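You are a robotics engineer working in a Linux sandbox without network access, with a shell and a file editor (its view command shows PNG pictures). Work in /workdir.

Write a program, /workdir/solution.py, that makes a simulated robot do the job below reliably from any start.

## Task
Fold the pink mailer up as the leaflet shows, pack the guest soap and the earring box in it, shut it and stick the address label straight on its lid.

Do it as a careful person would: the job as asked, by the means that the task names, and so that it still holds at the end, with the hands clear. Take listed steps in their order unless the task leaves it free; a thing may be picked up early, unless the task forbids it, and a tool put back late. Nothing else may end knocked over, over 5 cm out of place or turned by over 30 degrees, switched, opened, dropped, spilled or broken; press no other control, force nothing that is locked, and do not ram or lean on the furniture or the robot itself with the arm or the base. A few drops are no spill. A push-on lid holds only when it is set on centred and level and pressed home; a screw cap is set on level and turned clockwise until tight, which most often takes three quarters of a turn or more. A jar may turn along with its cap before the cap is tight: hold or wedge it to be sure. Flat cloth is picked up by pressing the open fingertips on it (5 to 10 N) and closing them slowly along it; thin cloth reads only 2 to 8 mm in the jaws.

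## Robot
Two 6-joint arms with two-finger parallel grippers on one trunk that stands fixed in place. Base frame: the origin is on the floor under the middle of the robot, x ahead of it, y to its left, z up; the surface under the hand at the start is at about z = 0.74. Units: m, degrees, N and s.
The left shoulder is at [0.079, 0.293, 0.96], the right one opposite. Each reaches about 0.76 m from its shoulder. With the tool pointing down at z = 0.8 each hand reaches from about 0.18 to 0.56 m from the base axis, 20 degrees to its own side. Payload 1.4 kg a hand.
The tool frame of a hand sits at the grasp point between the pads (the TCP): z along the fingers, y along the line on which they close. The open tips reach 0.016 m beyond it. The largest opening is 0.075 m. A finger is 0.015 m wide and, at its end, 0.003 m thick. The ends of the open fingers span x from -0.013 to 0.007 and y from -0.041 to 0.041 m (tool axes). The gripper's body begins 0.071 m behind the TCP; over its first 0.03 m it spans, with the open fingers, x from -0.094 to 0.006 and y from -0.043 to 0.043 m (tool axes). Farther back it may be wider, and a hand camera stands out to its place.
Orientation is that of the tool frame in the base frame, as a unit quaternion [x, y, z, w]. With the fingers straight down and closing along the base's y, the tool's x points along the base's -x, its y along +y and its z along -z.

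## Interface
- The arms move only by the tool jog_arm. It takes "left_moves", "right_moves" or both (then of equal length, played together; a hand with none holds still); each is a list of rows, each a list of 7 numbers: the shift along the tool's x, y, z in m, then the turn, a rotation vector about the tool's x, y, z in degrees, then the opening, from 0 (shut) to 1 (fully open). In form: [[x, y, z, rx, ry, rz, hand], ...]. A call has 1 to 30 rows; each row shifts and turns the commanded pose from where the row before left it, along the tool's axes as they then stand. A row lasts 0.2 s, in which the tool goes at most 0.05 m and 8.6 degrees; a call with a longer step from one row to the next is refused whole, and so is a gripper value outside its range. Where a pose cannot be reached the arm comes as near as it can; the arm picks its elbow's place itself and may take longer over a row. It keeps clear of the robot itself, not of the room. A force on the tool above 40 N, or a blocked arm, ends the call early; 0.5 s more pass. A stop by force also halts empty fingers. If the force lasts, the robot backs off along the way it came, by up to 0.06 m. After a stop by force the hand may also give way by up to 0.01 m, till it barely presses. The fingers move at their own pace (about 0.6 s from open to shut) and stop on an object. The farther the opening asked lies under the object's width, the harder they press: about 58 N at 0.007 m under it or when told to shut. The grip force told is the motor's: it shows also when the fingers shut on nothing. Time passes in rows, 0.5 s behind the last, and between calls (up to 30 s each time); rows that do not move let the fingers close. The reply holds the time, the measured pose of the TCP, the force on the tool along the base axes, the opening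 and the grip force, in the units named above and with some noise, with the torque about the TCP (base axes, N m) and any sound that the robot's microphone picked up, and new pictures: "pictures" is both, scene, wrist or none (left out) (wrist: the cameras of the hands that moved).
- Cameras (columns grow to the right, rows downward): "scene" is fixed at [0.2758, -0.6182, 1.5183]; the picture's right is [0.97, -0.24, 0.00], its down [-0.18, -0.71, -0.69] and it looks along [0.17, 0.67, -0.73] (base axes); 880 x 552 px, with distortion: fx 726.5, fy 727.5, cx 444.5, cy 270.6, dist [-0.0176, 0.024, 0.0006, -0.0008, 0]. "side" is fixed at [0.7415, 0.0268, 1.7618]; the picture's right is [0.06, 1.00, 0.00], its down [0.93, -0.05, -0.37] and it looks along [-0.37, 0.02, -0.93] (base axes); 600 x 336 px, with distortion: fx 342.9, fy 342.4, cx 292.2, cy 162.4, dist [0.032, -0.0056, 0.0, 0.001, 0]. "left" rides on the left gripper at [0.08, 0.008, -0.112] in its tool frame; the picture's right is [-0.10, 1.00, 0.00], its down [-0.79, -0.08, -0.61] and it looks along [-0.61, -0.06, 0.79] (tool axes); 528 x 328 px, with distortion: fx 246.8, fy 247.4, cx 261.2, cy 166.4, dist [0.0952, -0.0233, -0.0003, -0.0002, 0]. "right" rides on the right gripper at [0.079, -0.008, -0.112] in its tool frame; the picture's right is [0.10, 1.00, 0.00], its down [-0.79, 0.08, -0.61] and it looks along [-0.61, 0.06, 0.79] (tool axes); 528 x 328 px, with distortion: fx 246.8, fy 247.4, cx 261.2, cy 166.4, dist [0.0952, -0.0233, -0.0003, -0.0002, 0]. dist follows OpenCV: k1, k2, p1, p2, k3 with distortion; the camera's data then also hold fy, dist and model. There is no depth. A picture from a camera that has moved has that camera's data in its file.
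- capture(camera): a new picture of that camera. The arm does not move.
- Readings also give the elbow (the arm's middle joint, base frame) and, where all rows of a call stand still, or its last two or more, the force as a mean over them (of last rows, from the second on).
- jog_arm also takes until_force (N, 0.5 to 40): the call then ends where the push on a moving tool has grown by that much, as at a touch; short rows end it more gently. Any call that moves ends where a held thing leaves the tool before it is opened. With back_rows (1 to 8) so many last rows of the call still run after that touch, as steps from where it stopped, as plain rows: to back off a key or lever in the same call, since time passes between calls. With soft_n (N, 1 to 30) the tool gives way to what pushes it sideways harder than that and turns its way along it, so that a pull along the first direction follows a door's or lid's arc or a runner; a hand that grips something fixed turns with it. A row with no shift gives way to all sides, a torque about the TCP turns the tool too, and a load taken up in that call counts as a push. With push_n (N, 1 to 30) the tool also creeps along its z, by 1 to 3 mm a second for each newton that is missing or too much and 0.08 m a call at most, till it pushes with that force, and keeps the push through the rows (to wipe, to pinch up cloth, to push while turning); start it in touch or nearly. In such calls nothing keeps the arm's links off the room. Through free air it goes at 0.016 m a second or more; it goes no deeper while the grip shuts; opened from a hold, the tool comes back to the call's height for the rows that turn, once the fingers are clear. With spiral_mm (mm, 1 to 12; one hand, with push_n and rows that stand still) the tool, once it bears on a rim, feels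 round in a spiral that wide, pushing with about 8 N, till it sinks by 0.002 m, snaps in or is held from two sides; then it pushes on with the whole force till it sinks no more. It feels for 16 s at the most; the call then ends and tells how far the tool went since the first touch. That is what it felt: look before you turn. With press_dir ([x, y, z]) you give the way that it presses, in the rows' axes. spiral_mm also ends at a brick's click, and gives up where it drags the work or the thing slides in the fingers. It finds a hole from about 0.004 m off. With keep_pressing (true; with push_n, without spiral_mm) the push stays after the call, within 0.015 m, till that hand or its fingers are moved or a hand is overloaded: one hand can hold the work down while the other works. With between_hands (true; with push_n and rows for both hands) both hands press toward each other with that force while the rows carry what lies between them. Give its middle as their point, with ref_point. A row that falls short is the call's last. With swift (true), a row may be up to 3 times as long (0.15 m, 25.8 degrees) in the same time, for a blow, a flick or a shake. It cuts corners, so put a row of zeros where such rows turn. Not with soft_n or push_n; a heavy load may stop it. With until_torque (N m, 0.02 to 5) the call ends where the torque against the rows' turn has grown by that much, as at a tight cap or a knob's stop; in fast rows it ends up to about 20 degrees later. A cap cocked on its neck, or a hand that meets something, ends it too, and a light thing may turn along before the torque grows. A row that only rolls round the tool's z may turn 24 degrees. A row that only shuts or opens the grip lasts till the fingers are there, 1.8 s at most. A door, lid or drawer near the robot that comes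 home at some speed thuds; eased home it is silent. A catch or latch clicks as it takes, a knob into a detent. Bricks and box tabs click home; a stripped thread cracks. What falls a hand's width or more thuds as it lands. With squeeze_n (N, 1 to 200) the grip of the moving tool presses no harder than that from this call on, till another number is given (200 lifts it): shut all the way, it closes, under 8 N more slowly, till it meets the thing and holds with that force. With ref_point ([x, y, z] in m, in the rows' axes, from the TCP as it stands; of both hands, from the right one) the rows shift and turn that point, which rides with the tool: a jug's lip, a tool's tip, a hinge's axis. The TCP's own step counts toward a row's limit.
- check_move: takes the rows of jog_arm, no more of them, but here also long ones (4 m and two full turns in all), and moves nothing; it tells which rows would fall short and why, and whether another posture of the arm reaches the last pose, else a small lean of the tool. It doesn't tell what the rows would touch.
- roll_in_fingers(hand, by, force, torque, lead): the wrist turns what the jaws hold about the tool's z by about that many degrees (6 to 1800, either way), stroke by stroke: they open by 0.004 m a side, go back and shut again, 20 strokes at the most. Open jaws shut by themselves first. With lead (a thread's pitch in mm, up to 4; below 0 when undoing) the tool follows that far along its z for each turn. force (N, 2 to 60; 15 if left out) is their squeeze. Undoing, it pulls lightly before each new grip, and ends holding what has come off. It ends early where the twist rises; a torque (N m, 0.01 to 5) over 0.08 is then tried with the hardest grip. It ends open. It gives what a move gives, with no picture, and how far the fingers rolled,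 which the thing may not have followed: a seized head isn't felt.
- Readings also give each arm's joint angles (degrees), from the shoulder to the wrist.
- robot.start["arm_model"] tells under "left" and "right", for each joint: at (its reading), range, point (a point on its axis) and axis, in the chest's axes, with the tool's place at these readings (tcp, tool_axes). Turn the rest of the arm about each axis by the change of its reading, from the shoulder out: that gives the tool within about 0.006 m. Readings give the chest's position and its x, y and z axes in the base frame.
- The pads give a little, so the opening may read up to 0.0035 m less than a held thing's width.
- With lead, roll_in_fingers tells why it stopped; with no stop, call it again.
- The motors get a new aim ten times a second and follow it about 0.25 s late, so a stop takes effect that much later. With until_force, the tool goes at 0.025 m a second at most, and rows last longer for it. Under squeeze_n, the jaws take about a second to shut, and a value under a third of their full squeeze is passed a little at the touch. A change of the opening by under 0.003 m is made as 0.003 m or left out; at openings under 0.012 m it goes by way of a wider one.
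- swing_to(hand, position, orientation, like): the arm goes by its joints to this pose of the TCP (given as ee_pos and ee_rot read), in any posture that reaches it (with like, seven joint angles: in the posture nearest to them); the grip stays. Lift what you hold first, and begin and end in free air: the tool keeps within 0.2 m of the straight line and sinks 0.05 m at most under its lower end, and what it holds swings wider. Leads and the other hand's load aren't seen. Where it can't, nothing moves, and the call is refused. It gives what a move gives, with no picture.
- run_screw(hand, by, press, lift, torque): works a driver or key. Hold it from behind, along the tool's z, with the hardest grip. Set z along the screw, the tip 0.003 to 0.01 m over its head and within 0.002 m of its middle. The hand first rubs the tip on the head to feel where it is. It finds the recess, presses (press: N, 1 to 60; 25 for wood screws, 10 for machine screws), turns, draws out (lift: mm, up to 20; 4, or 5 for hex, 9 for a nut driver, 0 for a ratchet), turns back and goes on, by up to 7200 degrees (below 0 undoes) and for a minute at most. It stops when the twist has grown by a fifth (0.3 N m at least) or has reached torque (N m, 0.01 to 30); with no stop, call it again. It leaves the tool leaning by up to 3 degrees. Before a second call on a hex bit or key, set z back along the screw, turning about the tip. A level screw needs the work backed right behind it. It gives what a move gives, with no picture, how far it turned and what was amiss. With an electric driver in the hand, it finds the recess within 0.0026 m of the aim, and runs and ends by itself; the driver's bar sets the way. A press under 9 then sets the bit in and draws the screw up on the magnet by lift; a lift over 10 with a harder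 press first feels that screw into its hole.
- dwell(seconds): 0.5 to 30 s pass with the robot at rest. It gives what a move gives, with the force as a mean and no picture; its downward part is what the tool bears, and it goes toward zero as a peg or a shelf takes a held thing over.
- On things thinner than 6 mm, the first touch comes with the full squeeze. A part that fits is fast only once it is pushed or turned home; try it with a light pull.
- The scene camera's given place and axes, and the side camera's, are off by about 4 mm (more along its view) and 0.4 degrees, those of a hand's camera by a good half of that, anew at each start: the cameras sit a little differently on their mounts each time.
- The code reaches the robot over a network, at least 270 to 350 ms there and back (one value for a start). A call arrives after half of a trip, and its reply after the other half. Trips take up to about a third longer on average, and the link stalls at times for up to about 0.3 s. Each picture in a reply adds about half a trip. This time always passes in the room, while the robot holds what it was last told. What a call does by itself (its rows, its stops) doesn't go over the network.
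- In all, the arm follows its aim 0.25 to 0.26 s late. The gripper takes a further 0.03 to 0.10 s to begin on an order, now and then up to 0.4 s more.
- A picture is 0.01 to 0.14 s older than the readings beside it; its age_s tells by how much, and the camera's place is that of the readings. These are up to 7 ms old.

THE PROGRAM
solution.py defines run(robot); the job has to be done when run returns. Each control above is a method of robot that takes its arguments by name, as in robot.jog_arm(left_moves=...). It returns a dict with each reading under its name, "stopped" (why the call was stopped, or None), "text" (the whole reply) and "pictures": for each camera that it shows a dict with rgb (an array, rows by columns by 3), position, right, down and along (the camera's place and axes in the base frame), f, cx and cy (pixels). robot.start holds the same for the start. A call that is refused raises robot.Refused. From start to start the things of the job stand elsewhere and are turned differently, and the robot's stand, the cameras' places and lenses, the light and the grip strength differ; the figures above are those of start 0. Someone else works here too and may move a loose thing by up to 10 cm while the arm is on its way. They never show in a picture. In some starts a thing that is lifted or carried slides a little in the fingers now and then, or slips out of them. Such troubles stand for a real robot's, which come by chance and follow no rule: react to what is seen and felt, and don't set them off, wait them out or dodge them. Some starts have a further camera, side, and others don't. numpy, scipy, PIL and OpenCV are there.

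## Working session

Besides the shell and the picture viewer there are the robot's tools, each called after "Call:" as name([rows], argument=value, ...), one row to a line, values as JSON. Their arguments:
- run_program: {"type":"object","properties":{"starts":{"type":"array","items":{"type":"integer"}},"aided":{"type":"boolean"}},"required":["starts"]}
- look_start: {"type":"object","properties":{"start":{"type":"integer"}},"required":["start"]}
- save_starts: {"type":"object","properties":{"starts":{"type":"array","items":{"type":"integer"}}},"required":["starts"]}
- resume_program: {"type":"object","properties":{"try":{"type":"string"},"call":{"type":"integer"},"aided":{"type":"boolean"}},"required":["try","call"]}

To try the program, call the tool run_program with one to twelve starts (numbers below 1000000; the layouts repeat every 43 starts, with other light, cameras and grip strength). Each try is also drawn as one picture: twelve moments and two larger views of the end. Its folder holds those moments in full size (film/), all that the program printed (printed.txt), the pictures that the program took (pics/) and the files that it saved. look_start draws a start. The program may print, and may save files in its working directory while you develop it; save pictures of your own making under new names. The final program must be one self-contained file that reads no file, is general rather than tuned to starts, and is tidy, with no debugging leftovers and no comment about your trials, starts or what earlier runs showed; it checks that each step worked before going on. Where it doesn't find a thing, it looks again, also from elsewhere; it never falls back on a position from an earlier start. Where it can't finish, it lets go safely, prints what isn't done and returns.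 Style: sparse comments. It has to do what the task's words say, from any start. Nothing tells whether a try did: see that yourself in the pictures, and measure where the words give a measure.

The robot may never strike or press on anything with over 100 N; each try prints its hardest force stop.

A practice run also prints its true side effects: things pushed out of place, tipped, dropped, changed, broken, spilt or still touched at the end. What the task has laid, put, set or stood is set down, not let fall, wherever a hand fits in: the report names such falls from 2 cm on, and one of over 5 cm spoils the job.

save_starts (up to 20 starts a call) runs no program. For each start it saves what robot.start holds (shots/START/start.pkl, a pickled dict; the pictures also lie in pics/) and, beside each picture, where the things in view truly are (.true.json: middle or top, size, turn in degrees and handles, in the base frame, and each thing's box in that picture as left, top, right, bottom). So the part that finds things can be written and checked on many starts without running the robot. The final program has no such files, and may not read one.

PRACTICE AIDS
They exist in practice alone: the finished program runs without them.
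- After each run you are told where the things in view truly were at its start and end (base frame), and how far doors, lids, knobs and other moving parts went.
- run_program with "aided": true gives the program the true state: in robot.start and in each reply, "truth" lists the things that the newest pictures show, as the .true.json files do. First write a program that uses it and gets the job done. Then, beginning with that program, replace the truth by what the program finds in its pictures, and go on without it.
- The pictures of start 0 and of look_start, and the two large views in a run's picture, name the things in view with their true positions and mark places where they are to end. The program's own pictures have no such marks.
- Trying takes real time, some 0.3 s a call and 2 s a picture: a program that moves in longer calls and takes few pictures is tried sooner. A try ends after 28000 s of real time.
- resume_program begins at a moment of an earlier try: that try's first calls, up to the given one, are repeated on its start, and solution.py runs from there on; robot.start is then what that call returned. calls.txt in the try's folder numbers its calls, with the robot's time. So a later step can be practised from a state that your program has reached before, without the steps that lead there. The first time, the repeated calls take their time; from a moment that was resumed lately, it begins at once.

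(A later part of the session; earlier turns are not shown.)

```bash
cd /workdir; cat dev/job.py | sed -n 400,800p
```

```text
    def fold_front(self, hand):
        """Gets a finger under the front wall while the base is rocked up, then folds the wall right over."""
        s = SIDE[hand]
        crease, R = Crease((s * 40, -51.5), Y, 60.5), upright(-s * X, 26)
        on_base = lambda: self.pin(OTHER[hand], (-s * 30, 21), 22, 50, lean=33, tilt=-4, heading=35, above=26)
        raised = self.angles["front"] > 25
        pin = on_base() if raised else self.pin(OTHER[hand], (-s * 25, 84), 12, lean=32, tilt=-4, heading=30, above=28)
        self.rock(not raised)
        self.watch(pin, self.aside(hand))
        pin.stay()
        _, y, z = at(self.in_panel("front"), (0, -112, 0))
        stroke = self.scoop(hand, crease, R, y + 51.5, min(z, 60))
        self.run(stroke)
        if not raised:
            pin = on_base()
            self.rock(False)
            self.angles["front"] = 12
            self.watch(pin, unsure=["front"])
            pin.stay()
        self.carry(stroke, pin, crease, R, (
            (34, 16, 28, OPEN, 0, 4), (56, 14, 28, 65, 0, 5), (76, 14, 24, 50, 0, 6),
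            (94, 13, 21, 38, 0, 6), (112, 13, 21, 30, 0, 6)))
        self.run(stroke, pin)
        self.chase(stroke, pin, 10)
        self.angles["front"] = 95
        self.locate("front")
        if self.angles["front"] < 70:
            raise Trouble("the front wall did not come up")
        pin.stay()
        self.carry(stroke, pin, crease, R, ((134, 10, 21, 25, 0, 7), (143, 10, 21, 25, 0, 11)))
        self.run(stroke.wait(1), pin.to(force=-19 * Z, rows=2))
        self.run(stroke.rebase().to(force=20 * crease.along(240), rows=3).wait(2))
        # A crease sets the more, the farther and the longer it is bent.
        _, y, z = stroke.reached()
        bend = 180 - np.degrees(np.arctan2(z - CARD, y + 51.5))
        self.reply = self.robot.dwell(seconds=float(np.interp(bend, (147, 151, 156, 162), (28, 16, 9, 4))))
        ears = np.interp(bend, (147, 162), (-12, -44))
        self.angles.update({"front": 87, "left front ear": ears, "right front ear": ears})
        self.let_up(stroke, pin, crease, 135)

    def crease_side(self, hand):
        """Gets a finger under the end of a side flap while the base is rocked up, and bends the flap up."""
        s = SIDE[hand]
        self.rock(True)
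        self.watch(self.pin(OTHER[hand], (-s * 30, 84), 14, 110, lean=18, tilt=-3, heading=10, above=30), self.aside(hand))
        base, flap = self.in_panel("base"), Crease((s * 93.3, -30), -s * X, 128)
        _, y, z = at(base, flap.origin)
        crease = Crease((s * 93.3, y), -s * X, 128)
        lean, tilt = (10, 20) if self.intrusion(at(self.M, (s * 285, 0, 0))) > -24 else (3, 29)
        R = self.stance(hand, crease, Y, lean, (-130, 8, tilt))
        stroke = self.scoop(hand, crease, R, -128, z + 128 * sin(self.angles[hand + " wall"]), tilt)
        for angle, radius in ((2, 112), (14, 110), (28, 110), (42, 110), (55, 110), (67, 110), (78, 110)):
            stroke.to(at(base, flap.arc(angle, radius)), force=1.5 * flap.along(angle + 90), step=22)
        self.run(stroke)
        self.angles[hand + " wall"] = 34
        self.run(stroke.to(at(base, flap.arc(56, 116)), step=25).to(at(base, flap.arc(46, 160)), step=22))

    def fold_front_ear(self, hand):
        s = SIDE[hand]
        if self.angles[OTHER[hand] + " front ear"] > 45:
            pin = self.pin(OTHER[hand], (-s * 48, 20), 17, lean=27, above=22)
        else:
            # The fingers' taper keeps the wall from leaning in, where its ear would catch on the side flap.
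            pin = self.pin(OTHER[hand], (-s * 55, 12), 0, lean=32, tilt=0, above=30, down=False)
            pin.to((-s * 55, 12, 10), step=10).to((-s * 55, -34, 10)).to((-s * 55, -34, CARD)).to(force=-17 * Z, rows=2)
        self.rock(False)
        self.watch(pin, self.aside(hand))
        lean = max(0.0, 58 * cos(self.angles["front"]))
        key = lambda x, y, z, tilt, gap: ((s * x, y, z), rot(X * tilt) @ upright(-s * X, 28), gap)
        way = [key(120, -97 - lean, 17, 12, 0), key(128, -78, 16, 14, 0), key(134, -56, 16, 18, 0), key(130, -36, 17, 18, 0),
               key(118, -22, 22, 14, 42 + lean), key(97, -16, 26, 6, 42 + lean / 2), key(75, -22, 28, 0, 35),
               key(62, -34, 28, 0, 22)]
        stroke = Stroke(self, hand, way[0][1], Y).arrive(way[0][0])
        for k in way[1:]:
            stroke.to(*k)
        self.run(stroke.to(*key(58, -48, 28, 0, 4)).wait(1))
        self.angles[hand + " front ear"] = 92
        for p, R, gap in way[:3:-1]:
            stroke.to(p, R, gap + 3, step=18)
        self.run(stroke.by(Z * 65, step=30))

    def take_back_ear(self, hand, angle, spot, lean):
        """Pinches a back ear at a spot (along the wall, off the wall) while the back wall stands at that angle."""
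        p = at(panel_poses({"back": angle})["back"], (SIDE[hand] * 88.5, 51.5 + spot[0], spot[1]))
        while lean < 20 and not self.reaches(hand, *(placed(M, p + 40 * Z, upright(Y, lean)) for M in (self.M, self.work))):
            lean += 2
        stroke = Stroke(self, hand, upright(Y, lean), gap=36).arrive(p, 115)
        self.run(stroke.to(gap=0).wait(1), squeeze_n=200)
        return stroke, lean

    def astray(self, goal, shift, turn):
        d = inv(self.M) @ goal
        return np.linalg.norm(d[:2, 3]) > shift or abs(yaw_of(d)) > turn

    def haul(self, goal, *strokes):
        """Slides the mailer to the goal by what the strokes' fingers hold."""
        for _ in range(2):
            if self.astray(goal, 10, 3):
                T = inv(self.M) @ goal
                for stroke in strokes:
                    stroke.to(at(T, stroke.p), T[:3, :3] @ stroke.R, force=-2 * Z, step=14).wait(1)
                self.M = goal
                self.watch(*strokes)
                for stroke in strokes:
                    stroke.rebase(True)

    def square(self):
        hand = "right" if self.angles["right back ear"] > 70 else "left"
        stroke, _ = self.take_back_ear(hand, self.angles["back"], (34, 31), 0)
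        self.haul(self.work, stroke)
        self.run(stroke.to(gap=36).wait(1).by(vec(0, -10, 55), step=25))

    def turn_back(self, stroke, by, steps=10, force=3):
        T = about(vec(0, 51.5, CARD / 2), X * by / steps)
        for _ in range(steps):
            stroke.to(at(T, stroke.p), T[:3, :3] @ stroke.R, force=-force * Z)

    def trim_back(self, stroke):
        """Leaves the lid leaning back a little, so that its wings stay clear of the side flaps."""
        for _ in range(4):
            lack = 85.5 - self.angles["back"] - np.clip(self.angles["lid"], -2, 5)
            if abs(lack) < 1.3:
                return
            self.turn_back(stroke, np.clip(1.2 * lack, -8, 15), 2, 14)
            self.angles["back"] += np.clip(lack, -6, 12)
            self.watch(stroke.wait(1))

    def raise_back(self, hand):
        """Turns the back wall up by its ears, hand over hand; this hand ends holding it down."""
        angle = self.angles["back"] * (self.angles["back"] > 28)
        first, lean = self.take_back_ear(OTHER[hand], angle, (34, 31), 0)
        if not angle:
            self.haul(self.work, first)
        turn = max(0, 56 - lean - angle)
        self.turn_back(first, turn)
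        self.angles.update(base=0, back=angle + turn)
        self.watch(first, unsure=["back"])
        second, _ = self.take_back_ear(hand, self.angles["back"], (38, 27), 4)
        self.haul(self.place_for(*ROLLING), first.rebase(True), second)
        self.run(first.to(gap=36).wait(1).by(vec(0, -12, 50), step=25))
        self.turn_back(second, 91 - self.angles["back"])
        self.angles["back"] = 86
        self.watch(second.to(force=-14 * Z, rows=2), self.aside(OTHER[hand]), unsure=["back", "lid"])
        if self.angles["back"] < 84:
            self.turn_back(second, min(20, 93 - self.angles["back"]))
            self.angles["back"] = 86
        self.watch(second.to(force=-16 * Z, rows=2).wait(1))
        return second

    def trim_front(self, hand):
        """Nudges the front wall upright, so that its ears leave room for the side walls' tops."""
        s = SIDE[hand]
        for force in (1.5, 3, 5):
            stroke = Stroke(self, hand, rot(X * 24) @ upright(-s * X, 25)).arrive((s * 40, -78, 46), 80)
            self.run(stroke.to((s * 40, -53, 46), force=force * Y, step=7).wait(2))
            self.watch(stroke.to((s * 40, -80, 52), step=10).by(vec(s * 40, 0, 50), step=25))
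            if self.angles["front"] > 86:
                return

    def roll_side(self, hand):
        """Scoops a side flap up and turns its inner wall over the ears, down into the box."""
        s = SIDE[hand]
        crease, R = Crease((s * 93.3, 18), -s * X, 61), upright(Y, 48)
        low, self.clicks = np.clip(self.angles[hand + " wall"] - 9, 4, 40), 0
        stroke = Stroke(self, hand, crease.tilted(R, 42), crease.inward).arrive(crease.arc(low, 146), 125)
        self.run(stroke.to(crease.arc(low, 112)))
        for angle, radius, gap in ((25, 110, 0), (40, 110, 0), (54, 108, 10), (68, 103, 30), (82, 98, 50), (94, 95, 62)):
            if angle > low:
                stroke.to(crease.arc(angle, radius), gap=gap, step=16)
        self.run(stroke.to(crease.point(24, 92), gap=70).to(crease.point(40, 78), crease.tilted(R, 40), 70))
        for u, z, tilt, gap in ((50, 57, 24, 63), (49, 36, 10, 56), (40, 25, 2, 46), (29, 22, 0, 35)):
            stroke.to(crease.point(u, z), crease.tilted(R, tilt), gap)
        self.run(stroke, squeeze_n=200)
        self.angles.update(zip(side_creases(hand), (89, 84, 94)))
        self.watch(stroke.to(crease.point(21, 21) - 4 * Y, upright(Y, 44), 25, rows=2).wait(1), unsure=[hand + " wall"])
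        if self.angles[hand + " wall"] < 72 and not self.clicks:
            raise Trouble("a side wall did not come up")
        stroke.p, stroke.finger = stroke.p + s * X * stroke.gap / 2, 0
        return stroke

    def side_bend(self, hand):
        return sum(self.angles[name] for name in side_creases(hand))

    def astride_side(self, hand):
        """Sets the fingers astride a side, rolling it first unless it already hangs in the box."""
        if self.angles[hand + " wall"] < 60 or self.side_bend(hand) < 215:
            return self.roll_side(hand)
        s, self.clicks = SIDE[hand], 0
        stroke = Stroke(self, hand, upright(Y, 44), gap=62).arrive((s * 90, 0, 85), 125)
        self.run(stroke.to((s * 90, 14, 45)).to((s * 88, 14, 21), gap=25).wait(1))
        return stroke

    def shut_on_side(self, stroke, squeeze, force=4):
        stroke.gap = 0
        stroke.to(stroke.p * (0, 1, 1) + SIDE[stroke.hand] * 90 * X).wait(2)
        self.run(stroke.to(force=-force * Z, rows=2).wait(2), squeeze_n=squeeze)
        if self.width(stroke.hand) > 12 and not self.clicks:
            self.run(stroke.to(force=3 * Z, rows=2).wait(3).to(force=-force * Z, rows=2).wait(1), squeeze_n=200)
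        return self.clicks

    def stroke_side(self, stroke, squeeze, roll):
        """Strokes down with a light pinch, which draws the inner wall along till its tab clicks home."""
        s = SIDE[stroke.hand]
        self.run(stroke.to(rows=2).wait(2), squeeze_n=squeeze)
        R = rot(-s * roll * Y) @ stroke.R
        for force in (1.1 * squeeze, 1.1 * squeeze + 5):
            stroke.by(-5 * Z, R=R, force=-force * Z, moment=-s * Y * 0.04 * squeeze * (roll > 0), rows=4)
            self.run(stroke.wait(1))
        stroke.rebase(True).R = rot(s * roll * Y) @ stroke.R
        self.run(stroke.to(force=-10 * Z, rows=2).wait(2), squeeze_n=200)
        return self.clicks

    def lock_side(self, stroke, roll=0):
        """Pinches the two walls of a side together and strokes down, till the tab clicks into its slot."""
        pinch, squeeze = ((14, 4), 14) if roll else ((200, 10), 10)
        if self.shut_on_side(stroke, *pinch) or stroke.hand in self.locked or self.stroke_side(stroke, squeeze, roll):
            self.locked.add(stroke.hand)

    def relock_side(self, stroke, roll=0):
        if stroke.hand not in self.locked:
            self.clicks = 0
            stroke.to(rows=1).to(gap=21).wait(2).to((SIDE[stroke.hand] * 87, 14, 32 if roll else 21), upright(Y, 44), step=8)
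            self.run(stroke.wait(1))
            self.lock_side(stroke, roll)

    def let_go(self, stroke, gap=30):
        stroke.to(rows=1).to(gap=gap).wait(1).by(vec(0, -16, 75), step=25)
        self.run(stroke.by(vec(SIDE[stroke.hand] * 30, -10, 45), step=25) if gap > 50 else stroke)

    def first_side(self):
        hold = self.raise_back("right")
        self.trim_front("left")
        self.trim_back(hold.rebase(True))
        stroke = self.roll_side("left")
        self.lock_side(stroke)
        for turn, roll in ((0, 0), (2, 7), (-5, 0), (4, 0)):
            if not self.locked:
                self.turn_back(hold, turn, 2, 16)
                self.run(hold.wait(1))
                self.relock_side(stroke, roll)
        self.let_go(hold)
        return stroke

    def build_walls(self):
        hand = max(HANDS, key=self.side_bend)
        if self.side_bend(hand) < 215 or self.angles["back"] < 78:
            first = self.first_side()
        else:
            first = self.astride_side(hand)
            self.lock_side(first)
            self.haul(self.place_for(*ROLLING), first.rebase(True))
        self.locate()
        second = self.astride_side(OTHER[first.hand])
        self.lock_side(second)
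        for roll, stroke in itertools.product((0, 7, 0), (second, first)):
            self.relock_side(stroke, roll)
        self.locate()
        if len(self.locked) == 2:
            self.haul(self.place_for(*CLOSING), first.rebase(True), second.rebase(True))
        for stroke in sorted((first, second), key=lambda stroke: stroke.hand in self.locked):
            self.let_go(stroke, 24 if stroke.hand in self.locked else 70)

    def in_panel(self, name):
        return panel_poses(self.angles)[name]

    def lid_axes(self, hand, lean):
        """Tool axes that close across the standing lid, with the fingers leaning in from the hand's side."""
        s = SIDE[hand]
        return self.in_panel("lid")[:3, :3] @ facing(vec(-s * sin(lean), -cos(lean), 0), vec(-s, 1, 0))

    def hold_lid(self, hand):
        """Pinches the standing lid from the side. Returns the stroke and its way out."""
        s, F, wing = SIDE[hand], self.in_panel("lid"), self.angles[hand + " wing"]
        if wing > 40:
            return self.fold_wing(hand, None)
        bulge = 45 * sin(max(wing, 0))
        way = [(at(F, (s * x, y, 1.5 + share * bulge / 2)), self.lid_axes(hand, lean), 44 + share * bulge)
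               for x, y, lean, share in ((152, 200, 48, 1), (108, 168, 52, 1), (64, 154, 68, 0))]
        stroke = Stroke(self, hand, way[0][1], gap=way[0][2]).arrive(way[0][0], 140)
        stroke.to(*way[1], step=20).to(*way[2], step=20)
        self.watch(stroke.to(gap=0).wait(1), squeeze_n=200)
        return stroke, [(None, None, 40), *way[1::-1]]

    def flap_keys(self, hand, hinge, out, lean, radius):
        """For a flap of the standing lid: its direction at an angle, and the key of a fingertip that sweeps it."""
        F = self.in_panel("lid")
        along = lambda angle: F[:3, :3] @ (out * cos(angle) + Z * sin(angle))

        def key(angle, more=0, gap=0):
            R = rot(X * np.interp(angle, (-12, 70), (18, 0))) @ self.lid_axes(hand, np.interp(angle, (75, 140), (50, lean)))
            return at(F, (*hinge, CARD / 2)) + (radius + more) * along(angle), R, gap

        return along, key

    def leave(self, stroke, way):
        for key in way:
            stroke.to(*key, step=18)
        self.run(stroke)
        self.angles[stroke.hand + " wing"] = min(self.angles[stroke.hand + " wing"], 93)

    def fold_tuck(self):
        holder, way_out = self.hold_lid("left")
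        along, key = self.flap_keys("right", (30, 212.1), Y, 55, 36)
        p, R, _ = key(-24, 56)
        stroke = Stroke(self, "right", R).arrive(p, 110).wait(1).to(*key(-38, 10), step=18)
        for angle, more, push in ((-14, 0, 1.4), (6, -1, 2.7), (28, 0, 4), (48, 3, 4.5)):
            stroke.to(*key(angle, more), force=push * along(90))
        self.brace(holder, stroke.wait(1), 0.7)
        self.angles["tuck"] = 40
        self.watch(stroke, holder, unsure=["tuck"])
        if self.angles["tuck"] < 16:
            self.chase(stroke, holder, 11)
        for push in (3, 5.5, 8):
            stroke.to(*key(60, 8), force=push * along(100)).to(*key(88, 8), force=push * along(125))
            self.brace(holder, stroke.wait(1), 0.7)
            self.angles["tuck"] = 85
            self.watch(stroke, holder, unsure=["tuck"])
            if self.angles["tuck"] > 62:
                break
        self.brace(holder, stroke.to(*key(112, 1), force=4.5 * along(202)).wait(1), 0.7)
        self.run(stroke, holder)
        self.angles["tuck"] = 62
        self.run(stroke.to(*key(100)).to(*key(70, 6), step=18).to(*key(28, 46), step=18), holder.to(rows=2))
        self.leave(holder, way_out)

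    def fold_wing(self, hand, holder):
        """Sweeps a wing over and pinches it flat to the lid. Returns the stroke and its way out."""
        s, others = SIDE[hand], [holder] if holder else []
        for push in (1.2, 3):
            along, key = self.flap_keys(hand, (s * 82.1, 156), s * X, 70, 32)
            p, R, _ = key(-24, 44)
            stroke = Stroke(self, hand, R, along(90)).arrive(p, 110).to(*key(-36, 8), step=18)
            for angle, more, gap, share in ((-12, 0, 0, 0.3), (8, -1, 18, 0.6), (30, 0, 34, 0.9), (51, 1, 50, 1)):
                stroke.to(*key(angle, more, gap), force=share * push * along(90))
            for angle, gap, share in ((72, 56, 0.8), (92, 58, 0.5), (110, 56, 0.2), (125, 48, 0)):
                stroke.to(*key(angle, 1, gap), force=push * (share * along(90) - (1 - share) * along(0)))
            for other in others:
                self.brace(other, stroke, 0.8)
            self.run(stroke, *others)
            stroke.to(*key(150, 0, 24)).gap = 0
            self.run(stroke.to(*key(175), rows=2).wait(2), *(other.to(rows=2) for other in others), squeeze_n=200)
            way_out = [key(*k) for k in ((140, 0, 32), (105, 4, 46), (70, 10, 52), (28, 50, 52))]
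            if self.width(hand) > 4.2:
                self.angles[hand + " wing"] = 175
                self.loose.discard(hand + " wing")
                return stroke, way_out
            self.leave(stroke, way_out)
        raise Trouble("a wing did not fold")

    def fold_wings(self):
        hands = [hand for hand in HANDS[::-1] if self.angles[hand + " wing"] < 78]
        holder, way_out = self.hold_lid(OTHER[hands[0]])
        for hand in hands:
            folder = self.fold_wing(hand, holder)
            self.leave(holder, way_out)
            holder, way_out = folder
            self.locate()
        self.leave(holder, way_out)

    def pin_wall(self, hand):
        """Shut fingers, leaning away from the lid's way, that press on the top of a side wall."""
        s = SIDE[hand]
        stroke = Stroke(self, hand, facing(leaning((-s * X, 32), (Y, 15)), Y)).arrive((s * 99, -30, 86), 120)
        self.watch(stroke.to((s * 87, -30, 76)).wait(1), self.aside(OTHER[hand]), squeeze_n=200)
        for _ in range(2):
            miss = np.clip(vec(s * 87, 0, 0) - stroke.reached(), -5, 5) * X
            self.run(stroke.to(vec(s * 87, -30, LID - 5) + miss, step=6).wait(1))
            self.run(stroke.rebase().to(force=-16 * Z - s * 0.5 * X, rows=2).wait(1))
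            if stroke.reached()[2] > LID - 11:
                return stroke
            self.watch(stroke.to(rows=1).to((s * 87, -30, 76), step=8).wait(1))
        raise Trouble("the fingers slid off a side wall")

    def open_lid(self, hand):
        """Pushes a lid that has sunk with its tuck flap outside back up, by that flap's edge."""
        s, pin = SIDE[hand], self.pin_wall(OTHER[hand])
        lid = Crease((s * -20, 51.5), Y, 100)
        _, y, z = at(self.in_panel("tuck"), (0, 267, 0)) - lid.point(0, LID)
        radius, start = np.hypot(y, z), np.degrees(np.arctan2(z, -y))
        edge = lambda angle, radius: lid.arc(max(angle, 8), radius) + (LID - 12) * Z
        stroke = Stroke(self, hand, upright(-s * X, 25)).arrive(edge(start, radius) - 20 * Y, 190)
        stroke.to(edge(start, radius)).to(edge(start + 3, min(radius - 8, 116)), force=2 * Y, step=6)
        for angle in np.linspace(start + 8, min(114 - self.lid_angle(), 88), 6):
            stroke.to(edge(angle, 116), force=2 * Y)
        self.run(stroke.wait(4))
        self.angles.update(lid=12, tuck=68)
        self.run(stroke.by(vec(0, -35, 10)).by(vec(0, -35, 20), step=20), pin.to(force=pin.force * Z, rows=2))
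        self.run(pin.to(rows=2).by(vec(-s * 20, 0, 20)))

    def shut_lid(self, hand):
        """Pinches lid and tuck flap together and steers the flap in behind the front wall."""
        s, R = SIDE[hand], upright(-SIDE[hand] * X, 38)
        pin = self.pin_wall(OTHER[hand])
        lid0, tuck0 = self.lid_angle(), np.clip(self.angles["tuck"], 45, 90)

        def key(lid, tuck, gap, radius=38, share=1):
            """The front finger on the flap, with the force that both creases need."""
            tilt, F = rot(X * max(0, lid - 32, -1.3 * lid)), panel_poses({"back": 90, "lid": lid, "tuck": tuck})["tuck"]
            push = 4 * max(0, tuck - tuck0) / radius
            drag = (4 * min(lid - lid0, 12 + 0.45 * lid) - push * (radius + 100 * cos(tuck))) / (100 * sin(tuck))
            force = share * F[:3, :3] @ (push * Z + max(drag, -0.5 * push) * Y)
```

```bash
cd /workdir; cat dev/job.py | sed -n 800,1340p
```

```text
            force = share * F[:3, :3] @ (push * Z + max(drag, -0.5 * push) * Y)
            return at(F, (-s * 30, 212.1 + radius, 0)) + tilt[:, 1] * gap / 2, tilt @ R, gap, force

        p, axes, *_ = key(lid0, tuck0, 56, 33)
        stroke = Stroke(self, hand, axes, gap=56).arrive(p + 30 * Z, 205).wait(1).to(p)
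        stroke.to(*key(lid0, max(80, tuck0), 56, 34), step=8).to(*key(lid0, 100, 56, 36), step=8)
        self.angles.update(lid=self.angles["lid"] + 6, tuck=108)
        self.watch(stroke.to(*key(lid0 + 3, 118, 56), step=8).wait(1), unsure=["lid", "tuck"])
        if self.angles["tuck"] < 78:
            self.run(stroke.by(50 * Z))
            raise Trouble("the finger missed the tuck flap")
        for angle in np.linspace(lid0 + 6, 30, 5):
            stroke.to(*key(angle, 118, 56))
        self.brace(pin, stroke.wait(1), 0.5)
        self.run(stroke, pin)
        stroke.gap = 0
        for angle, rows in ((30, 5), (36, 1), (42, 1), (48, 1), (53, 1), (58, 1), (62, 1), (67, 2)):
            p, axes, _, force = key(angle, 114, 42, share=0.5)
            stroke.to(p, axes, 0, force, step=9, rows=rows)
        self.brace(pin, stroke.wait(1), 0.5)
        self.run(stroke, pin, squeeze_n=9)
        # The finger on the lid keeps it down while the other one lets the flap go.
        stroke.finger, stroke.gap = np.sign(R[:, 1] @ Y), self.width(hand) + 2
        stroke.rebase(True).by(-4 * Z, R=R, force=-2 * Z, rows=5)
        stroke.to((-s * 30, -6, LID + 14), gap=62, force=-3 * Z, step=6).to((-s * 30, -6, LID + 2), force=-6 * Z, step=6)
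        self.run(stroke.wait(1), pin.to(force=pin.force * Z, rows=2), squeeze_n=200)
        self.reply = self.robot.dwell(seconds=8)
        self.angles.update(lid=74, tuck=100)
        self.run(stroke.to(rows=2).by(36 * Z, step=6).by(vec(s * 40, -22, 75), step=22))
        self.run(pin.to(rows=2).by(vec(-s * 20, 0, 20)))

    def press_lid(self):
        """Presses a lid whose flaps are in home along its front edge, with both hands, till its crease has set."""
        lid = min(90, self.lid_angle())
        pins = [self.pin(hand, on_lid(lid, 52 * s), 0, 130, lean=33, tilt=0, above=22, down=False) for hand, s in SIDE.items()]
        self.run(*pins, squeeze_n=200)
        for pin in pins:
            for angle in np.linspace(lid, 90, 4):
                pin.to(on_lid(angle, 52 * SIDE[pin.hand]), force=-3 * Z, step=8)
        self.run(*(pin.wait(1) for pin in pins))
        self.run(*(pin.rebase().to(force=-14 * Z, rows=4).wait(2) for pin in pins))
        self.reply = self.robot.dwell(seconds=20)
        self.angles.update(lid=89, tuck=92)
        self.pressed = True
        self.run(*(pin.to(rows=2).by(15 * Z, step=5).by(40 * Z, step=20) for pin in pins))

    def lid_angle(self):
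        return self.angles["lid"] + self.angles["back"] - 90

    def tucked(self):
        return self.lid_angle() > (56 if self.angles["tuck"] > 88 else 70)

    def close_lid(self):
        self.pressed = False
        if self.tucked():
            self.press_lid()
        elif self.lid_angle() > 22:
            self.open_lid("left")
        else:
            self.keep_box()
            self.shut_lid("left")

    def grips(self, name, leans, skews=(0,)):
        """Frames on a thing (the jaws close along X) and leans with which the left hand reaches it."""
        width, length, _ = SIZES[name]
        others = [P[:3, 3] for other, P in self.things.items() if other != name]
        for skew, lean in itertools.product(skews, leans):
            frames = [self.things[name] @ pose(R=rot(Z * (turn + skew))) for turn in range(0, 360, 90 if width == length else 180)]
            crowding = lambda F: sum(max(0, 50 - np.linalg.norm(at(F, (x, 4, 0)) - p)) for p in others for x in (-42, 42))
            for F in sorted(frames, key=lambda F: abs(wrap(yaw_of(F) + 120)) + 8 * crowding(F)):
                if self.reaches("left", *(placed(F, (0, 4, z), upright(Y, lean)) for z in (6, 60)), room=10):
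                    yield F, lean

    def take(self, name, leans, skews=(0,)):
        """Picks a thing up a little. Returns the stroke and the hand's lean."""
        score, near = 0, False
        for _ in range(4):
            F, lean = next(self.grips(name, leans, skews), (None, None))
            if F is None:
                raise Unreachable(f"the {name} is out of reach")
            stroke = Stroke(self, "left", upright(Y, lean), gap=OPEN, frame=F).arrive((0, 4, 42), 42 if score > 0.5 else 100)
            self.run(stroke.wait(1), pictures="wrist", squeeze_n=200)
            before = self.things[name]
            score, P = find_block([self.look("left")], name, SIZES[name], 0, before[:2, 3], 110)
            if near and score <= 0.5:
                break
            self.things[name] = turned_like(P if score > 0.5 else self.seek(name, [], before), before, name)
            near = np.linalg.norm((inv(before) @ self.things[name])[:2, 3]) < 9
            if near and score > 0.5:
                break
        else:
            raise Trouble(f"the {name} does not stay put")
        stroke.frame = self.things[name] @ inv(before) @ F
        self.run(stroke.to((0, 4, 30)).to((0, 4, 6)).wait(1))
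        stroke.gap = 0
        self.run(stroke.wait(6), squeeze_n=13)
        self.bear(name, stroke.by(Z * 30).wait(1))
        return stroke, lean

    def holds(self, name):
        return self.gap["left"] < 10 and abs(self.width("left") - SIZES[name][0] - 2) < 8

    def bear(self, name, stroke, **options):
        self.run(stroke, load=name, **options)
        if not self.holds(name):
            raise Trouble(f"the {name} is not in the fingers")

    def put(self, name, stroke, height):
        self.bear(name, stroke.to((0, 4, height + 16), step=14).to((0, 4, height + 6), force=-2 * Z, step=5).wait(1))
        self.things[name] = stroke.M
        self.run(stroke.rebase().to(rows=1).to(gap=self.width("left") + 10, rows=1).wait(3))

    def in_the_way(self, P, way):
        shapes = [np.array(panel[3], np.float32) for panel in PANELS.values()]
        points = [tuple(at(inv(M), P[:3, 3])[:2]) for M in way]
        return max(cv2.pointPolygonTest(shape, p, True) for shape in shapes for p in points) > -62

    def park(self, name, way):
        """Sets a thing down where the blank will not touch it and where it can be taken for packing."""
        others = [P[:3, 3] for other, P in self.things.items() if other != name]
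        spots = [flat_pose(x, y, 0) for y in (330, 365, 400, 435, 470) for x in (390, 440, 490, 540)]
        spot = min(spots, key=lambda P: 100 * self.in_the_way(P, way) + sum(max(0, 105 - np.linalg.norm(P[:3, 3] - p)) for p in others))
        stroke, lean = self.take(name, (10, 20, 0, 30, -12, 40, -24, 50), (0, 15, -15, 30, -30))
        for F in (spot @ pose(R=rot(Z * yaw)) for yaw in (-110, -90, -135, -70, -160, -45)):
            if self.reaches("left", *(placed(F, (0, 4, z), upright(Y, a)) for z in (6, 60) for a in (lean, PACK_LEAN)), room=10):
                break
        else:
            F = stroke.M
        stroke = Stroke(self, "left", stroke.R, frame=F).arrive((0, 4, 36), 36)
        self.put(name, stroke, 0)
        self.run(stroke.by(Z * 45, step=23), squeeze_n=200)

    def pack(self, name):
        if self.inside(name):
            return self.shift_back(name)
        self.run(self.away("right"))
        if not any(self.grips(name, [PACK_LEAN])):
            self.park(name, [self.M])
        taken, _ = self.take(name, [PACK_LEAN])
        try:
            self.lay_in(name, taken.R)
        except (Blocked, Unreachable):
            if self.holds(name):
                self.put(name, taken.arrive((0, 4, 36), 85), 0)
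            raise

    def lay_in(self, name, R):
        place = pose(PACKING[name])
        stroke = Stroke(self, "left", R, frame=self.M @ place).arrive((-195 - place[0, 3], 0, 38), 36)
        self.bear(name, stroke.by(Z * 44, step=22), pictures="wrist")
        self.locate()
        stroke.frame = self.M @ place
        self.bear(name, stroke.to((0, -10, 82), step=35).to((0, 4, 76)).wait(1))
        stroke.frame = stroke.frame @ pose(np.clip(stroke.p - stroke.reached(), -4, 4) * (1, 1, 0))
        self.put(name, stroke, CARD)
        self.run(stroke.to((0, -6, 80), step=20).by(vec(0, -45, 25), step=26), squeeze_n=200)

    def inside(self, name):
        """Where a thing lies in the mailer, or None."""
        views = [self.look(hand) for hand in HANDS]
        for view in views:
            opening = view.project(at(self.M, [(x, y, LID) for x, y in rectangle(82, 48)]))
            view.shown = view.shown * cv2.fillConvexPoly(np.zeros(view.shown.shape, np.uint8), opening.astype(np.int32), 1)
        score, P = find_block(views, name, SIZES[name], CARD, self.M[:2, 3], 90)
        place = (inv(self.M) @ P)[:2, 3]
        if score > 0.35 and (abs(place) < (70, 36)).all():
            self.things[name] = turned_like(P, self.M, name)
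            return tuple(place)

    def packed(self, name):
        """Whether a thing is in the mailer and leaves room for the tuck flap behind the front wall."""
        place = self.inside(name)
        return bool(place) and place[1] - SIZES[name][1] / 2 > -43

    def shift_back(self, name):
        P = self.things[name]
        stroke = Stroke(self, "left", upright(Y, PACK_LEAN), gap=SIZES[name][0] + 14, frame=P).arrive((0, -6, 85), 110)
        self.run(stroke.to((0, 4, 60)).to((0, 4, CARD + 7)).wait(1), self.away("right"))
        stroke.gap = 0
        self.run(stroke.wait(4), squeeze_n=13)
        stroke.by(8 * Z).frame = self.M @ pose(((inv(self.M) @ P)[0, 3], PACKING[name][1], 0))
        self.put(name, stroke, CARD)
        self.run(stroke.to((0, -6, 80), step=20).by(vec(0, -45, 25), step=26), squeeze_n=200)

    def intrusion(self, P):
        """How deep points lie in the feeder or the leaflet."""
        F, L = at(inv(self.feeder), P), at(inv(self.leaflet), P)
        feeder = np.minimum(60 - abs(F[..., 0]), 68 - abs(F[..., 1] - 41))
        return np.maximum(feeder, np.minimum(200 - abs(L[..., 0]), L[..., 1]))

    def place_for(self, zone, least, turn):
        """The place within both arms' reach, near the middle, at which the zone stays clear."""
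        places = [flat_pose(x, y, turn - 90) for x in range(int(max(least, min(self.edge + 85, 420))), 441, 5) for y in range(-40, 131, 10) if x + 0.8 * y < 505]
        remote = lambda x, y: np.hypot(x - 402, y - 10) / 7 + 0.6 * max(0, 388 - x)
        return min(places, key=lambda M: remote(*M[:2, 3]) + max(0, self.intrusion(at(M, zone)).max() + 12))

    def way_to(self, goal, cell=20, notch=7.5):
        """Poses of the flat blank from here to the goal, on which it brushes against as little as possible."""
        steps = np.arange(-8, 10), np.arange(-17, 15), np.arange(0, 360, notch)
        x, y, yaw = goal[0, 3] + cell * steps[0], goal[1, 3] + cell * steps[1], yaw_of(goal) + steps[2]
        turned = np.array([OUTLINE[::5, 0] @ rot(Z * a).T for a in yaw])
        toll = np.full((len(x), len(y), len(yaw)), 1e6)
        for i, j in itertools.product(range(1, len(x) - 1), range(1, len(y) - 1)):
            P = turned + (x[i], y[j], TABLE)
            depth = np.maximum(self.intrusion(P), 80 - P[..., 0]).max(1)
            remote = max(0, np.hypot(x[i] - 60, abs(y[j]) + 212) - 575) + max(0, min(goal[0, 3], self.M[0, 3]) - 20 - x[i])
            remote += 2 * max(0, min(self.edge + 115, goal[0, 3]) - x[i])
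            toll[i, j] = np.maximum(depth + 20, 0) ** 2 / 300 + remote / 15
        length = np.linalg.norm(np.indices((3, 3, 3)) - 1, axis=0)
        cost = np.full(toll.shape, 1e9)
        cost[8, 17, 0] = 0
        for _ in range(60):
            cost = np.minimum(cost, grey_erosion(cost, structure=-length, mode="wrap") + toll)
        node = (np.clip(abs(x - self.M[0, 3]).argmin(), 1, len(x) - 2), np.clip(abs(y - self.M[1, 3]).argmin(), 1, len(y) - 2),
                int(np.round((yaw_of(self.M) - yaw_of(goal)) / notch)))
        track = [node]
        while cost[node[0], node[1], node[2] % len(yaw)] > 0:
            near = cost[node[0] - 1:node[0] + 2, node[1] - 1:node[1] + 2].take(node[2] + np.arange(-1, 2), 2, mode="wrap") + length
            near[1, 1, 1] = np.inf
            node = tuple(np.add(node, np.unravel_index(near.argmin(), near.shape)) - 1)
            track.append(node)
        track = np.array([(x[i], y[j], yaw_of(goal) + k * notch) for i, j, k in track])
        track[0] = *self.M[:2, 3], track[0, 2] + wrap(yaw_of(self.M) - track[0, 2])
        for _ in range(3):
            track[1:-1] = (track[:-2] + track[1:-1] + track[2:]) / 3
        return [flat_pose(*node) for node in track]

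    def slide(self, way, pads, presses, lean, tilt=0):
        """Two fingertips press on the mailer at the pads and take it through the places in way."""
        start, strokes = self.M, []
        for hand, p, press in zip(HANDS, pads, presses):
            R = start[:3, :3].T @ self.slide_axes(hand, [at(M, p) for M in (start, *way)], lean, tilt)
            strokes.append(Stroke(self, hand, R, frame=start).arrive(p - 14 * unit(press), 90 + p[2] / 2))
            strokes[-1].to(p + 1.5 * unit(press), force=0.7 * press, step=6).wait(1)
        self.run(*strokes)
        for first in range(0, len(way), 5):
            part = way[first:first + 5]
            for stroke, p, press in zip(strokes, pads, presses):
                if press[2]:
                    stroke.touched(CARD)
                for T in inv(start) @ np.array(part):
                    lead = (1.5 - 0.3 * press[2]) * unit((at(T, p) - stroke.p) * (1, 1, 0) + 1e-6)
                    stroke.to(at(T, p), force=lead + T[:3, :3] @ press, step=15)
            self.M = part[-1]
            self.watch(*(stroke.wait(1) for stroke in strokes))
            if self.astray(part[-1], 30, 12):
                break
        for stroke, press in zip(strokes, presses):
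            stroke.stay()
            stroke.to(force=press * Z, rows=2).to(rows=2).by(-14 * unit(T[:3, :3] @ press), step=14)
        self.run(*strokes)

    def slide_axes(self, hand, tips, lean, tilt):
        """Tool axes that reach all the tips and keep the hand's camera and body off the feeder and the leaflet."""
        far, inward = max(tips, key=lambda t: np.linalg.norm((t - self.arms[hand].points[0])[:2])), SIDE[hand] * Y

        def crowding(R):
            cameras, bodies = (np.array(tips) + R @ (part - TIP) for part in (vec(88, 0, -124), vec(-75, 0, -90)))
            leaflet = at(inv(self.leaflet), bodies)[:, 1].max() - 12
            return max(-42, leaflet, np.minimum(self.intrusion(cameras), TABLE + FEEDER - cameras[:, 2]).max())

        poses = [placed(np.eye(4), far + Z * 30, facing(leaning((inward, lean), (X, tilt)), inward + share * X)) for share in (0, 1, 3)]
        first = self.eased(hand, poses[0])[:3, :3]
        return first if crowding(first) == -42 or tilt else min((self.eased(hand, T)[:3, :3] for T in poses), key=crowding)

    def leg(self, way, pads):
< truncated lines 267-268 >
...or count, M in enumerate([self.M, *way]):
            left, right = tips = at(M, pads)
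            spans = [np.linalg.norm((tip - self.arms[hand].points[0])[:2]) for hand, tip in zip(HANDS, tips)]
            if left[1] - right[1] < 165 or tips[:, 0].min() < max(self.edge + 22, 270) or max(spans) > 590 \
                    or min(spans) < 295 or abs(yaw_of(inv(self.M) @ M)) > 65:
                return count - 1
        return len(way)

    def bring_blank(self):
        way = self.way_to(self.work)
        for name in self.things:
            if self.in_the_way(self.things[name], way[1:] + [self.work]):
                self.park(name, way)
                self.clear()
        way = way[1:] or [self.work]
        pairs = [np.array(pair) for pair in itertools.permutations(PADS, 2) if np.linalg.norm(pair[0] - pair[1]) > 270]
        pads = max(pairs, key=lambda pads: self.leg(way, pads) + np.ptp(at(self.M, pads)[:, 1]) / 800 + np.linalg.norm(pads[0] - pads[1]) / 800)
        if self.leg(way, pads) < 1:
            raise Unreachable("the blank is out of reach")
        self.slide(way[:self.leg(way, pads)], pads, [-10 * Z] * 2, 12)

    def bring_box(self, goal):
        """Slides the folded mailer between two fingertips, which keep to the front while its lid stands."""
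        turn, shift = np.clip(wrap(yaw_of(goal) - yaw_of(self.M)), -60, 60), goal[:3, 3] - self.M[:3, 3]
        count = int(max(abs(turn) / 5, np.linalg.norm(shift) / 12, 2))
        way = [pose(self.M[:3, 3] + s * shift, rot(Z * s * turn) @ self.M[:3, :3]) for s in np.arange(1, count + 1) / count]
        front = 0 if self.tucked() else 15
        self.slide(way, [vec(s * 98, -front, 48) for s in (-1, 1)], [4 * X, -4 * X], 20, front)

    def survey(self):
        """Looks over the table for its edge, the leaflet, the things and the label."""
        views = []
        for x, lean in ((295, 0), (380, 27)):
            paths = {h: self.cross(h, self.eased(h, placed(flat_pose(x, -s * 280, -90), (0, 0, 240), upright(Y, lean))), TABLE + 140)
                     for h, s in SIDE.items()}
            self.play(paths, dict.fromkeys(HANDS, 0), rest=1, pictures="both")
            views += [self.look(h) for h in HANDS]
        grid = table_grid((760, 0), 330, 6, 0)
        seen = sum(evidence(view, "paper", grid) * (evidence(view, "card", grid) < 0) for view in views)
        _, M = match(np.clip(seen, -1, 1) * (grid[..., 0] > 540), grid, [rectangle(200, 40)], range(-105, -74, 3), 30)
        self.leaflet = M @ pose(-40 * Y)
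        views += [self.look("scene"), View(self.robot.start["pictures"]["scene"], self.tints.get("scene", CARD_TINT))]
        self.edge = table_edge(views) + 12
        self.things = {name: self.seek(name, views) for name in PACKING}
        self.feeder = self.seek("label", views)

    def seek(self, name, views, guess=None):
        """Finds a thing or the label on its side of the table, and looks again from elsewhere till it is sure."""
        hand, base, yaws = ("right", FEEDER, range(-130, -49, 8)) if name == "label" else ("left", 0, range(0, 180, 10))
        s, best = -SIDE[hand], (0.45, None)
        find = lambda views: find_block(views, name, SIZES[name], base, (450, s * 290), 250, yaws)
        if views:
            score, guess = find(views)
            if score > 0.72:
                return guess
        above = np.clip(guess[0, 3] - 25, 280, 560), np.clip(s * guess[1, 3], 150, 450)
        for x, y in (above, (400, 330), (300, 350), (520, 250), (430, 430), (380, 170)):
            y = max(y, (s * self.M[1, 3] + 225) * (self.angles["back"] > 60))
            T = self.eased(hand, placed(flat_pose(x, s * y, -90), (0, 0, 200), upright(Y, 8)))
            self.play({hand: self.rise(hand, TABLE + 130)}, {hand: self.gap[hand]})
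            self.play({hand: self.swing(hand, T)}, {hand: 0}, rest=2, pictures="wrist")
            best = max(best, find([self.look(hand)]), key=lambda found: found[0])
            if best[0] > 0.58:
                break
        if best[1] is None:
            raise Trouble(f"the {name} is not to be found")
        return best[1]

    def until(self, done, step, *args, creases=(), tries=3):
        """Repeats a step, which may bend these creases, till it is seen to have worked."""
        why = "it did not take"
        for _ in range(tries):
            if done():
                return
            try:
                step(*args)
            except Trouble as trouble:
                why = self.note(trouble)
            self.clear(*creases)
        if not done():
            raise Trouble(f"{step.__name__.replace('_', ' ')} failed: {why}")

    def crease(self, name, angle, step, *args, also=(), tries=4):
        self.until(lambda: self.angles[name] > angle, step, *args, creases=[name, *also], tries=tries)

    def keep_near(self, goal, shift, turn, step, *args):
        """Brings the mailer back if it has strayed; the work goes on even where that does not quite succeed."""
        for _ in range(3):
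            if self.astray(goal, shift, turn):
                try:
                    step(*args)
                except Trouble as trouble:
                    self.note(trouble)
                self.clear()

    def prepare(self):
        for tries_left in (2, 1, 0):
            self.find_blank()
            if self.calibrate():
                break
            if not tries_left:
                raise Trouble("the blank is not to be seen")
            self.run(*(self.away(hand) for hand in HANDS))
        self.survey()
        self.clear()

    def arrange(self):
        self.work = self.place_for(*CREASING)
        ready = lambda: not self.astray(self.work, 28, 10) and not any(self.in_the_way(P, [self.work]) for P in self.things.values())
        self.until(ready, self.bring_blank, tries=10)

    def make_creases(self):
        for hand in HANDS[::-1]:
            self.crease(hand + " back ear", 70, self.fold_back_ear, hand)
            self.keep_near(self.work, 35, 12, self.square)
        self.until(lambda: self.angles["base"] + self.angles["back"] > 9, self.crease_back, "right", creases=["base", "back"])
        self.crease("front", 80, self.fold_front, "left", also=["left front ear", "right front ear"])
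        self.keep_near(self.work, 25, 7, self.square)
        for hand in HANDS:
            self.crease(hand + " front ear", 68, self.fold_front_ear, hand)
        self.keep_near(self.work, 25, 7, self.square)
        for hand in HANDS:
            self.crease(hand + " wall", 15, self.crease_side, hand)

    def make_walls(self):
        try:
            self.until(lambda: len(self.locked) == 2, self.build_walls, creases=side_creases(*HANDS) + ["lid"])
        except Trouble:
            if any(self.angles[hand + " wall"] < 82 or self.side_bend(hand) < 245 for hand in HANDS):
                raise
            self.doubts.append("a side wall's tab was not heard to click home")
        self.loose = {"lid"}
        self.angles.update({name: 90 for name in NAMES if name in ("front", "back") or "ear" in name}, base=0)
        self.angles.update(zip(side_creases(*HANDS), (90, 81, 99) * 2))
        self.work = self.place_for(*CLOSING)

    def keep_box(self):
        self.keep_near(self.work, 28, 9, self.bring_box, self.work)

    def fill(self):
        self.keep_box()
        for name in PACKING:
            self.until(lambda: self.packed(name), self.pack, name, tries=4)
            del self.things[name]

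    def shut(self):
        self.keep_box()
        self.crease("tuck", 52, self.fold_tuck, also=["lid", "left wing", "right wing"])
        self.keep_box()
        self.until(lambda: min(self.angles[name] for name in LID_FLAPS[1:]) > 78, self.fold_wings, creases=["lid", *LID_FLAPS])
        self.loose = {"lid", "tuck"}
        self.until(lambda: self.pressed and self.lid_angle() > 83, self.close_lid, creases=["lid", "tuck"], tries=9)
        self.loose = {"lid"}

    def label_plan(self):
        """Tool axes that reach the label's free edge, and a place for the mailer where they reach its lid."""
        grips = itertools.product((15, 22, 30, 38, 46, 54), range(-60, 61, 15), (1, -1))
        places = list(itertools.product((410, 450, 490), (0, -45, 45, 90), range(-75, 76, 15), (23, 31)))
        places.sort(key=lambda p: p[0] + abs(p[1]) + 2 * abs(p[2] + 5) + 20 * p[3])
        places[:0] = [(*self.M[:2, 3], yaw_of(self.M) + 90, slope) for slope in (23, 31)]
        for pitch, turn, side in sorted(grips, key=lambda g: g[0] + 0.4 * abs(g[1])):
            grip = lambda pitch: rot(-X * pitch) @ rot(Z * turn) @ facing(Y, side * X)
            way = label_way(grip(pitch), FEEDER)
            taking = [placed(self.feeder, p, grip(pitch)) for p in way] + [placed(self.feeder, *peeling(grip(pitch), way[0], 14))]
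            if not self.reaches("right", *taking, room=8):
                continue
            centres, radii = map(np.concatenate, zip(*(self.balls("right", T) for T in taking)))
            for x, y, yaw, slope in places:
                M = flat_pose(x, y, yaw - 90)
                beside = np.linalg.norm(np.maximum(abs(at(inv(M), centres)) - (96, 55, LID), 0), axis=1) - radii
                poses = [placed(M @ LABEL_PLACE, p, grip(slope)) for p in label_way(grip(slope), LID)]
                if self.intrusion(at(M, BOX_RIM)).max() < -25 and beside.min() > 14 and self.reaches("right", *poses, room=20) \
                        and self.label_pin(M @ LABEL_PLACE, poses)[0] > 36:
                    return grip(pitch), grip(slope), M
        raise Unreachable("the label is out of reach")

    def label_pin(self, F, others):
        """The room, place and axes with which the left hand best holds the label down beside the right one."""
        best = (-np.inf, None, None)
        for ahead, x, heading, lean in itertools.product((-5, 14), (-28, 0, 28), (-65, -35), (30, 40)):
            p, R = vec(x, 22, LID), F[:3, :3].T @ facing(leaning((-Y, lean), (X, ahead)), rot(Z * heading) @ X)
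            poses = [placed(F, p + z * Z, R) for z in (0, 45)]
            if self.reaches("left", *poses):
                room = min(self.apart(P, T) for P in poses for T in others[:2])
                best = max(best, (room, p, R), key=lambda b: b[0])
                if best[0] > 44:
                    break
        return best

    def away(self, hand):
        T = inv(self.M) @ self.eased(hand, placed(flat_pose(350, -SIDE[hand] * 340, -90), Z * 170, upright(unit((-SIDE[hand], 0.6, 0)), 15)))
        return Stroke(self, hand, T[:3, :3], gap=OPEN).arrive(at(T, TIP), 130)

    def take_label(self, R):
        """Pinches a corner of the label and lifts it off the feeder."""
        high = self.feeder[:3, :3].T @ self.eased("right", placed(self.feeder, (0, -10, 140), upright(Y, 10)))[:3, :3]
        self.run(Stroke(self, "right", high, frame=self.feeder).arrive((0, -10, 140), 130).wait(1), self.away("left"), pictures="wrist")
        score, P = find_block([self.look("right")], "label", SIZES["label"], FEEDER, self.feeder[:2, 3], 100, yaw_of(self.feeder) + np.arange(-30, 31, 6))
        moved = score < 0.6 or np.linalg.norm((inv(self.feeder) @ P)[:2, 3]) > 30
        self.feeder = P if score > 0.6 else self.seek("label", [], self.feeder)
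        if moved:
            raise Trouble("the label is not where it was")
        p, before, _, above = label_way(R, FEEDER)
        stroke = Stroke(self, "right", R, gap=24, frame=self.feeder).arrive(before, 140)
        self.run(stroke.wait(1))
        self.run(stroke.to(p, step=8))
        p = p + 0.6 * (p - stroke.reached())
        for higher, roll in ((0, 24), (5, 24), (7, 0), (2, 32)):
            self.run(stroke.to(p + higher * Z, R).wait(1))
            stroke.gap = 0
            self.run(stroke.wait(4), squeeze_n=200)
            self.run(stroke.to(*peeling(R, stroke.p, roll), rows=5).wait(2))
            self.run(stroke.to(force=3 * Z, rows=2).wait(1).to(force=9 * Z, rows=2).wait(2))
            if stroke.reached()[2] > stroke.p[2] + 9:
                self.peeled = True
                return self.run(stroke.by(18 * Z).to(above + 10 * Z, R))
            stroke.to(rows=2).to(gap=24).wait(2)
        self.run(stroke.to(p, R).to(before))
        raise Trouble("the label does not come off the feeder")

    def lay_label(self, R):
        p, back, clear, above = np.array(label_way(R, LID)) + 5 * Y
        stroke = Stroke(self, "right", R, frame=self.M @ LABEL_PLACE).arrive(above + 10 * Z, 150)
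        self.run(stroke)
        self.watch(self.aside("left"), stroke.wait(1))
        stroke.frame = F = self.M @ LABEL_PLACE
        self.run(stroke.to(p + 22 * Z).wait(1))
        self.run(stroke.to(p + 7 * Z, step=5).wait(1))
        room, spot, axes = self.label_pin(F, [placed(F, q, R) for q in (p, back, clear)])
        if room < 15:
            raise Unreachable("the left hand has no room to hold the label down")
        pin = Stroke(self, "left", axes, frame=F).arrive(spot + 40 * Z, 120)
        self.run(pin)
        self.run(pin.to(spot + 8 * Z).to(spot, force=-7 * Z, rows=3).wait(1))
        self.run(stroke.to(gap=9).by(3 * Z).wait(1))
        self.peeled, self.laid = False, True
        self.run(stroke.to(back + 10 * Z, step=6))
        self.run(pin.to(rows=1).by(Z * 25, step=13))
        self.run(self.away("left"))
        self.run(stroke.to(clear, step=20))

    def smooth_label(self):
        self.run(self.away("right"))
        dabs = [at(LABEL_PLACE, (x, y, LID)) for x, y in ((-30, 22), (0, 22), (30, 22), (30, 0), (30, -22), (0, -22), (-30, -22), (-30, 0), (0, 0))]
        far = max(at(self.M, dabs), key=lambda p: np.linalg.norm(p - self.arms["left"].points[0]))
        R = self.M[:3, :3].T @ self.eased("left", placed(np.eye(4), far + (8, 0, 40), upright(unit((1, -1, 0)), 10)))[:3, :3]
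        pin = Stroke(self, "left", R).arrive(dabs[0] + 12 * Z, 110)
        for p in dabs:
            pin.to(p + 13 * Z, step=30).to(p, force=-7 * Z, rows=2).wait(1).to(p + 13 * Z, rows=2)
        self.run(pin.by(40 * Z, step=20))

    def label_fit(self):
        """The label's place and turn on the lid, measured from where it belongs, or None."""
        score, P = find_block([self.look(hand) for hand in HANDS], "label", SIZES["label"], LID + 0.5, self.M[:2, 3], 70)
        if score > 0.5:
            return tuple(offset(inv(self.M @ LABEL_PLACE) @ turned_like(P, self.M, "label"))[[0, 1, 5]])

    def apply_label(self):
        take, lay, M = self.label_plan()
        if not self.peeled:
            self.keep_near(M, 20, 7, self.bring_box, M)
            self.take_label(take)
        self.lay_label(lay)
        self.clear("lid")
        self.smooth_label()

    def label(self):
        self.until(lambda: self.laid and self.label_fit(), self.apply_label, creases=["lid"])
        x, y, turn = self.label_fit()
        if np.hypot(x, y) > 12 or abs(turn) > 5:
            raise Trouble(f"the label is {np.hypot(x, y):.0f} mm off and turned by {turn:.0f} degrees")
```

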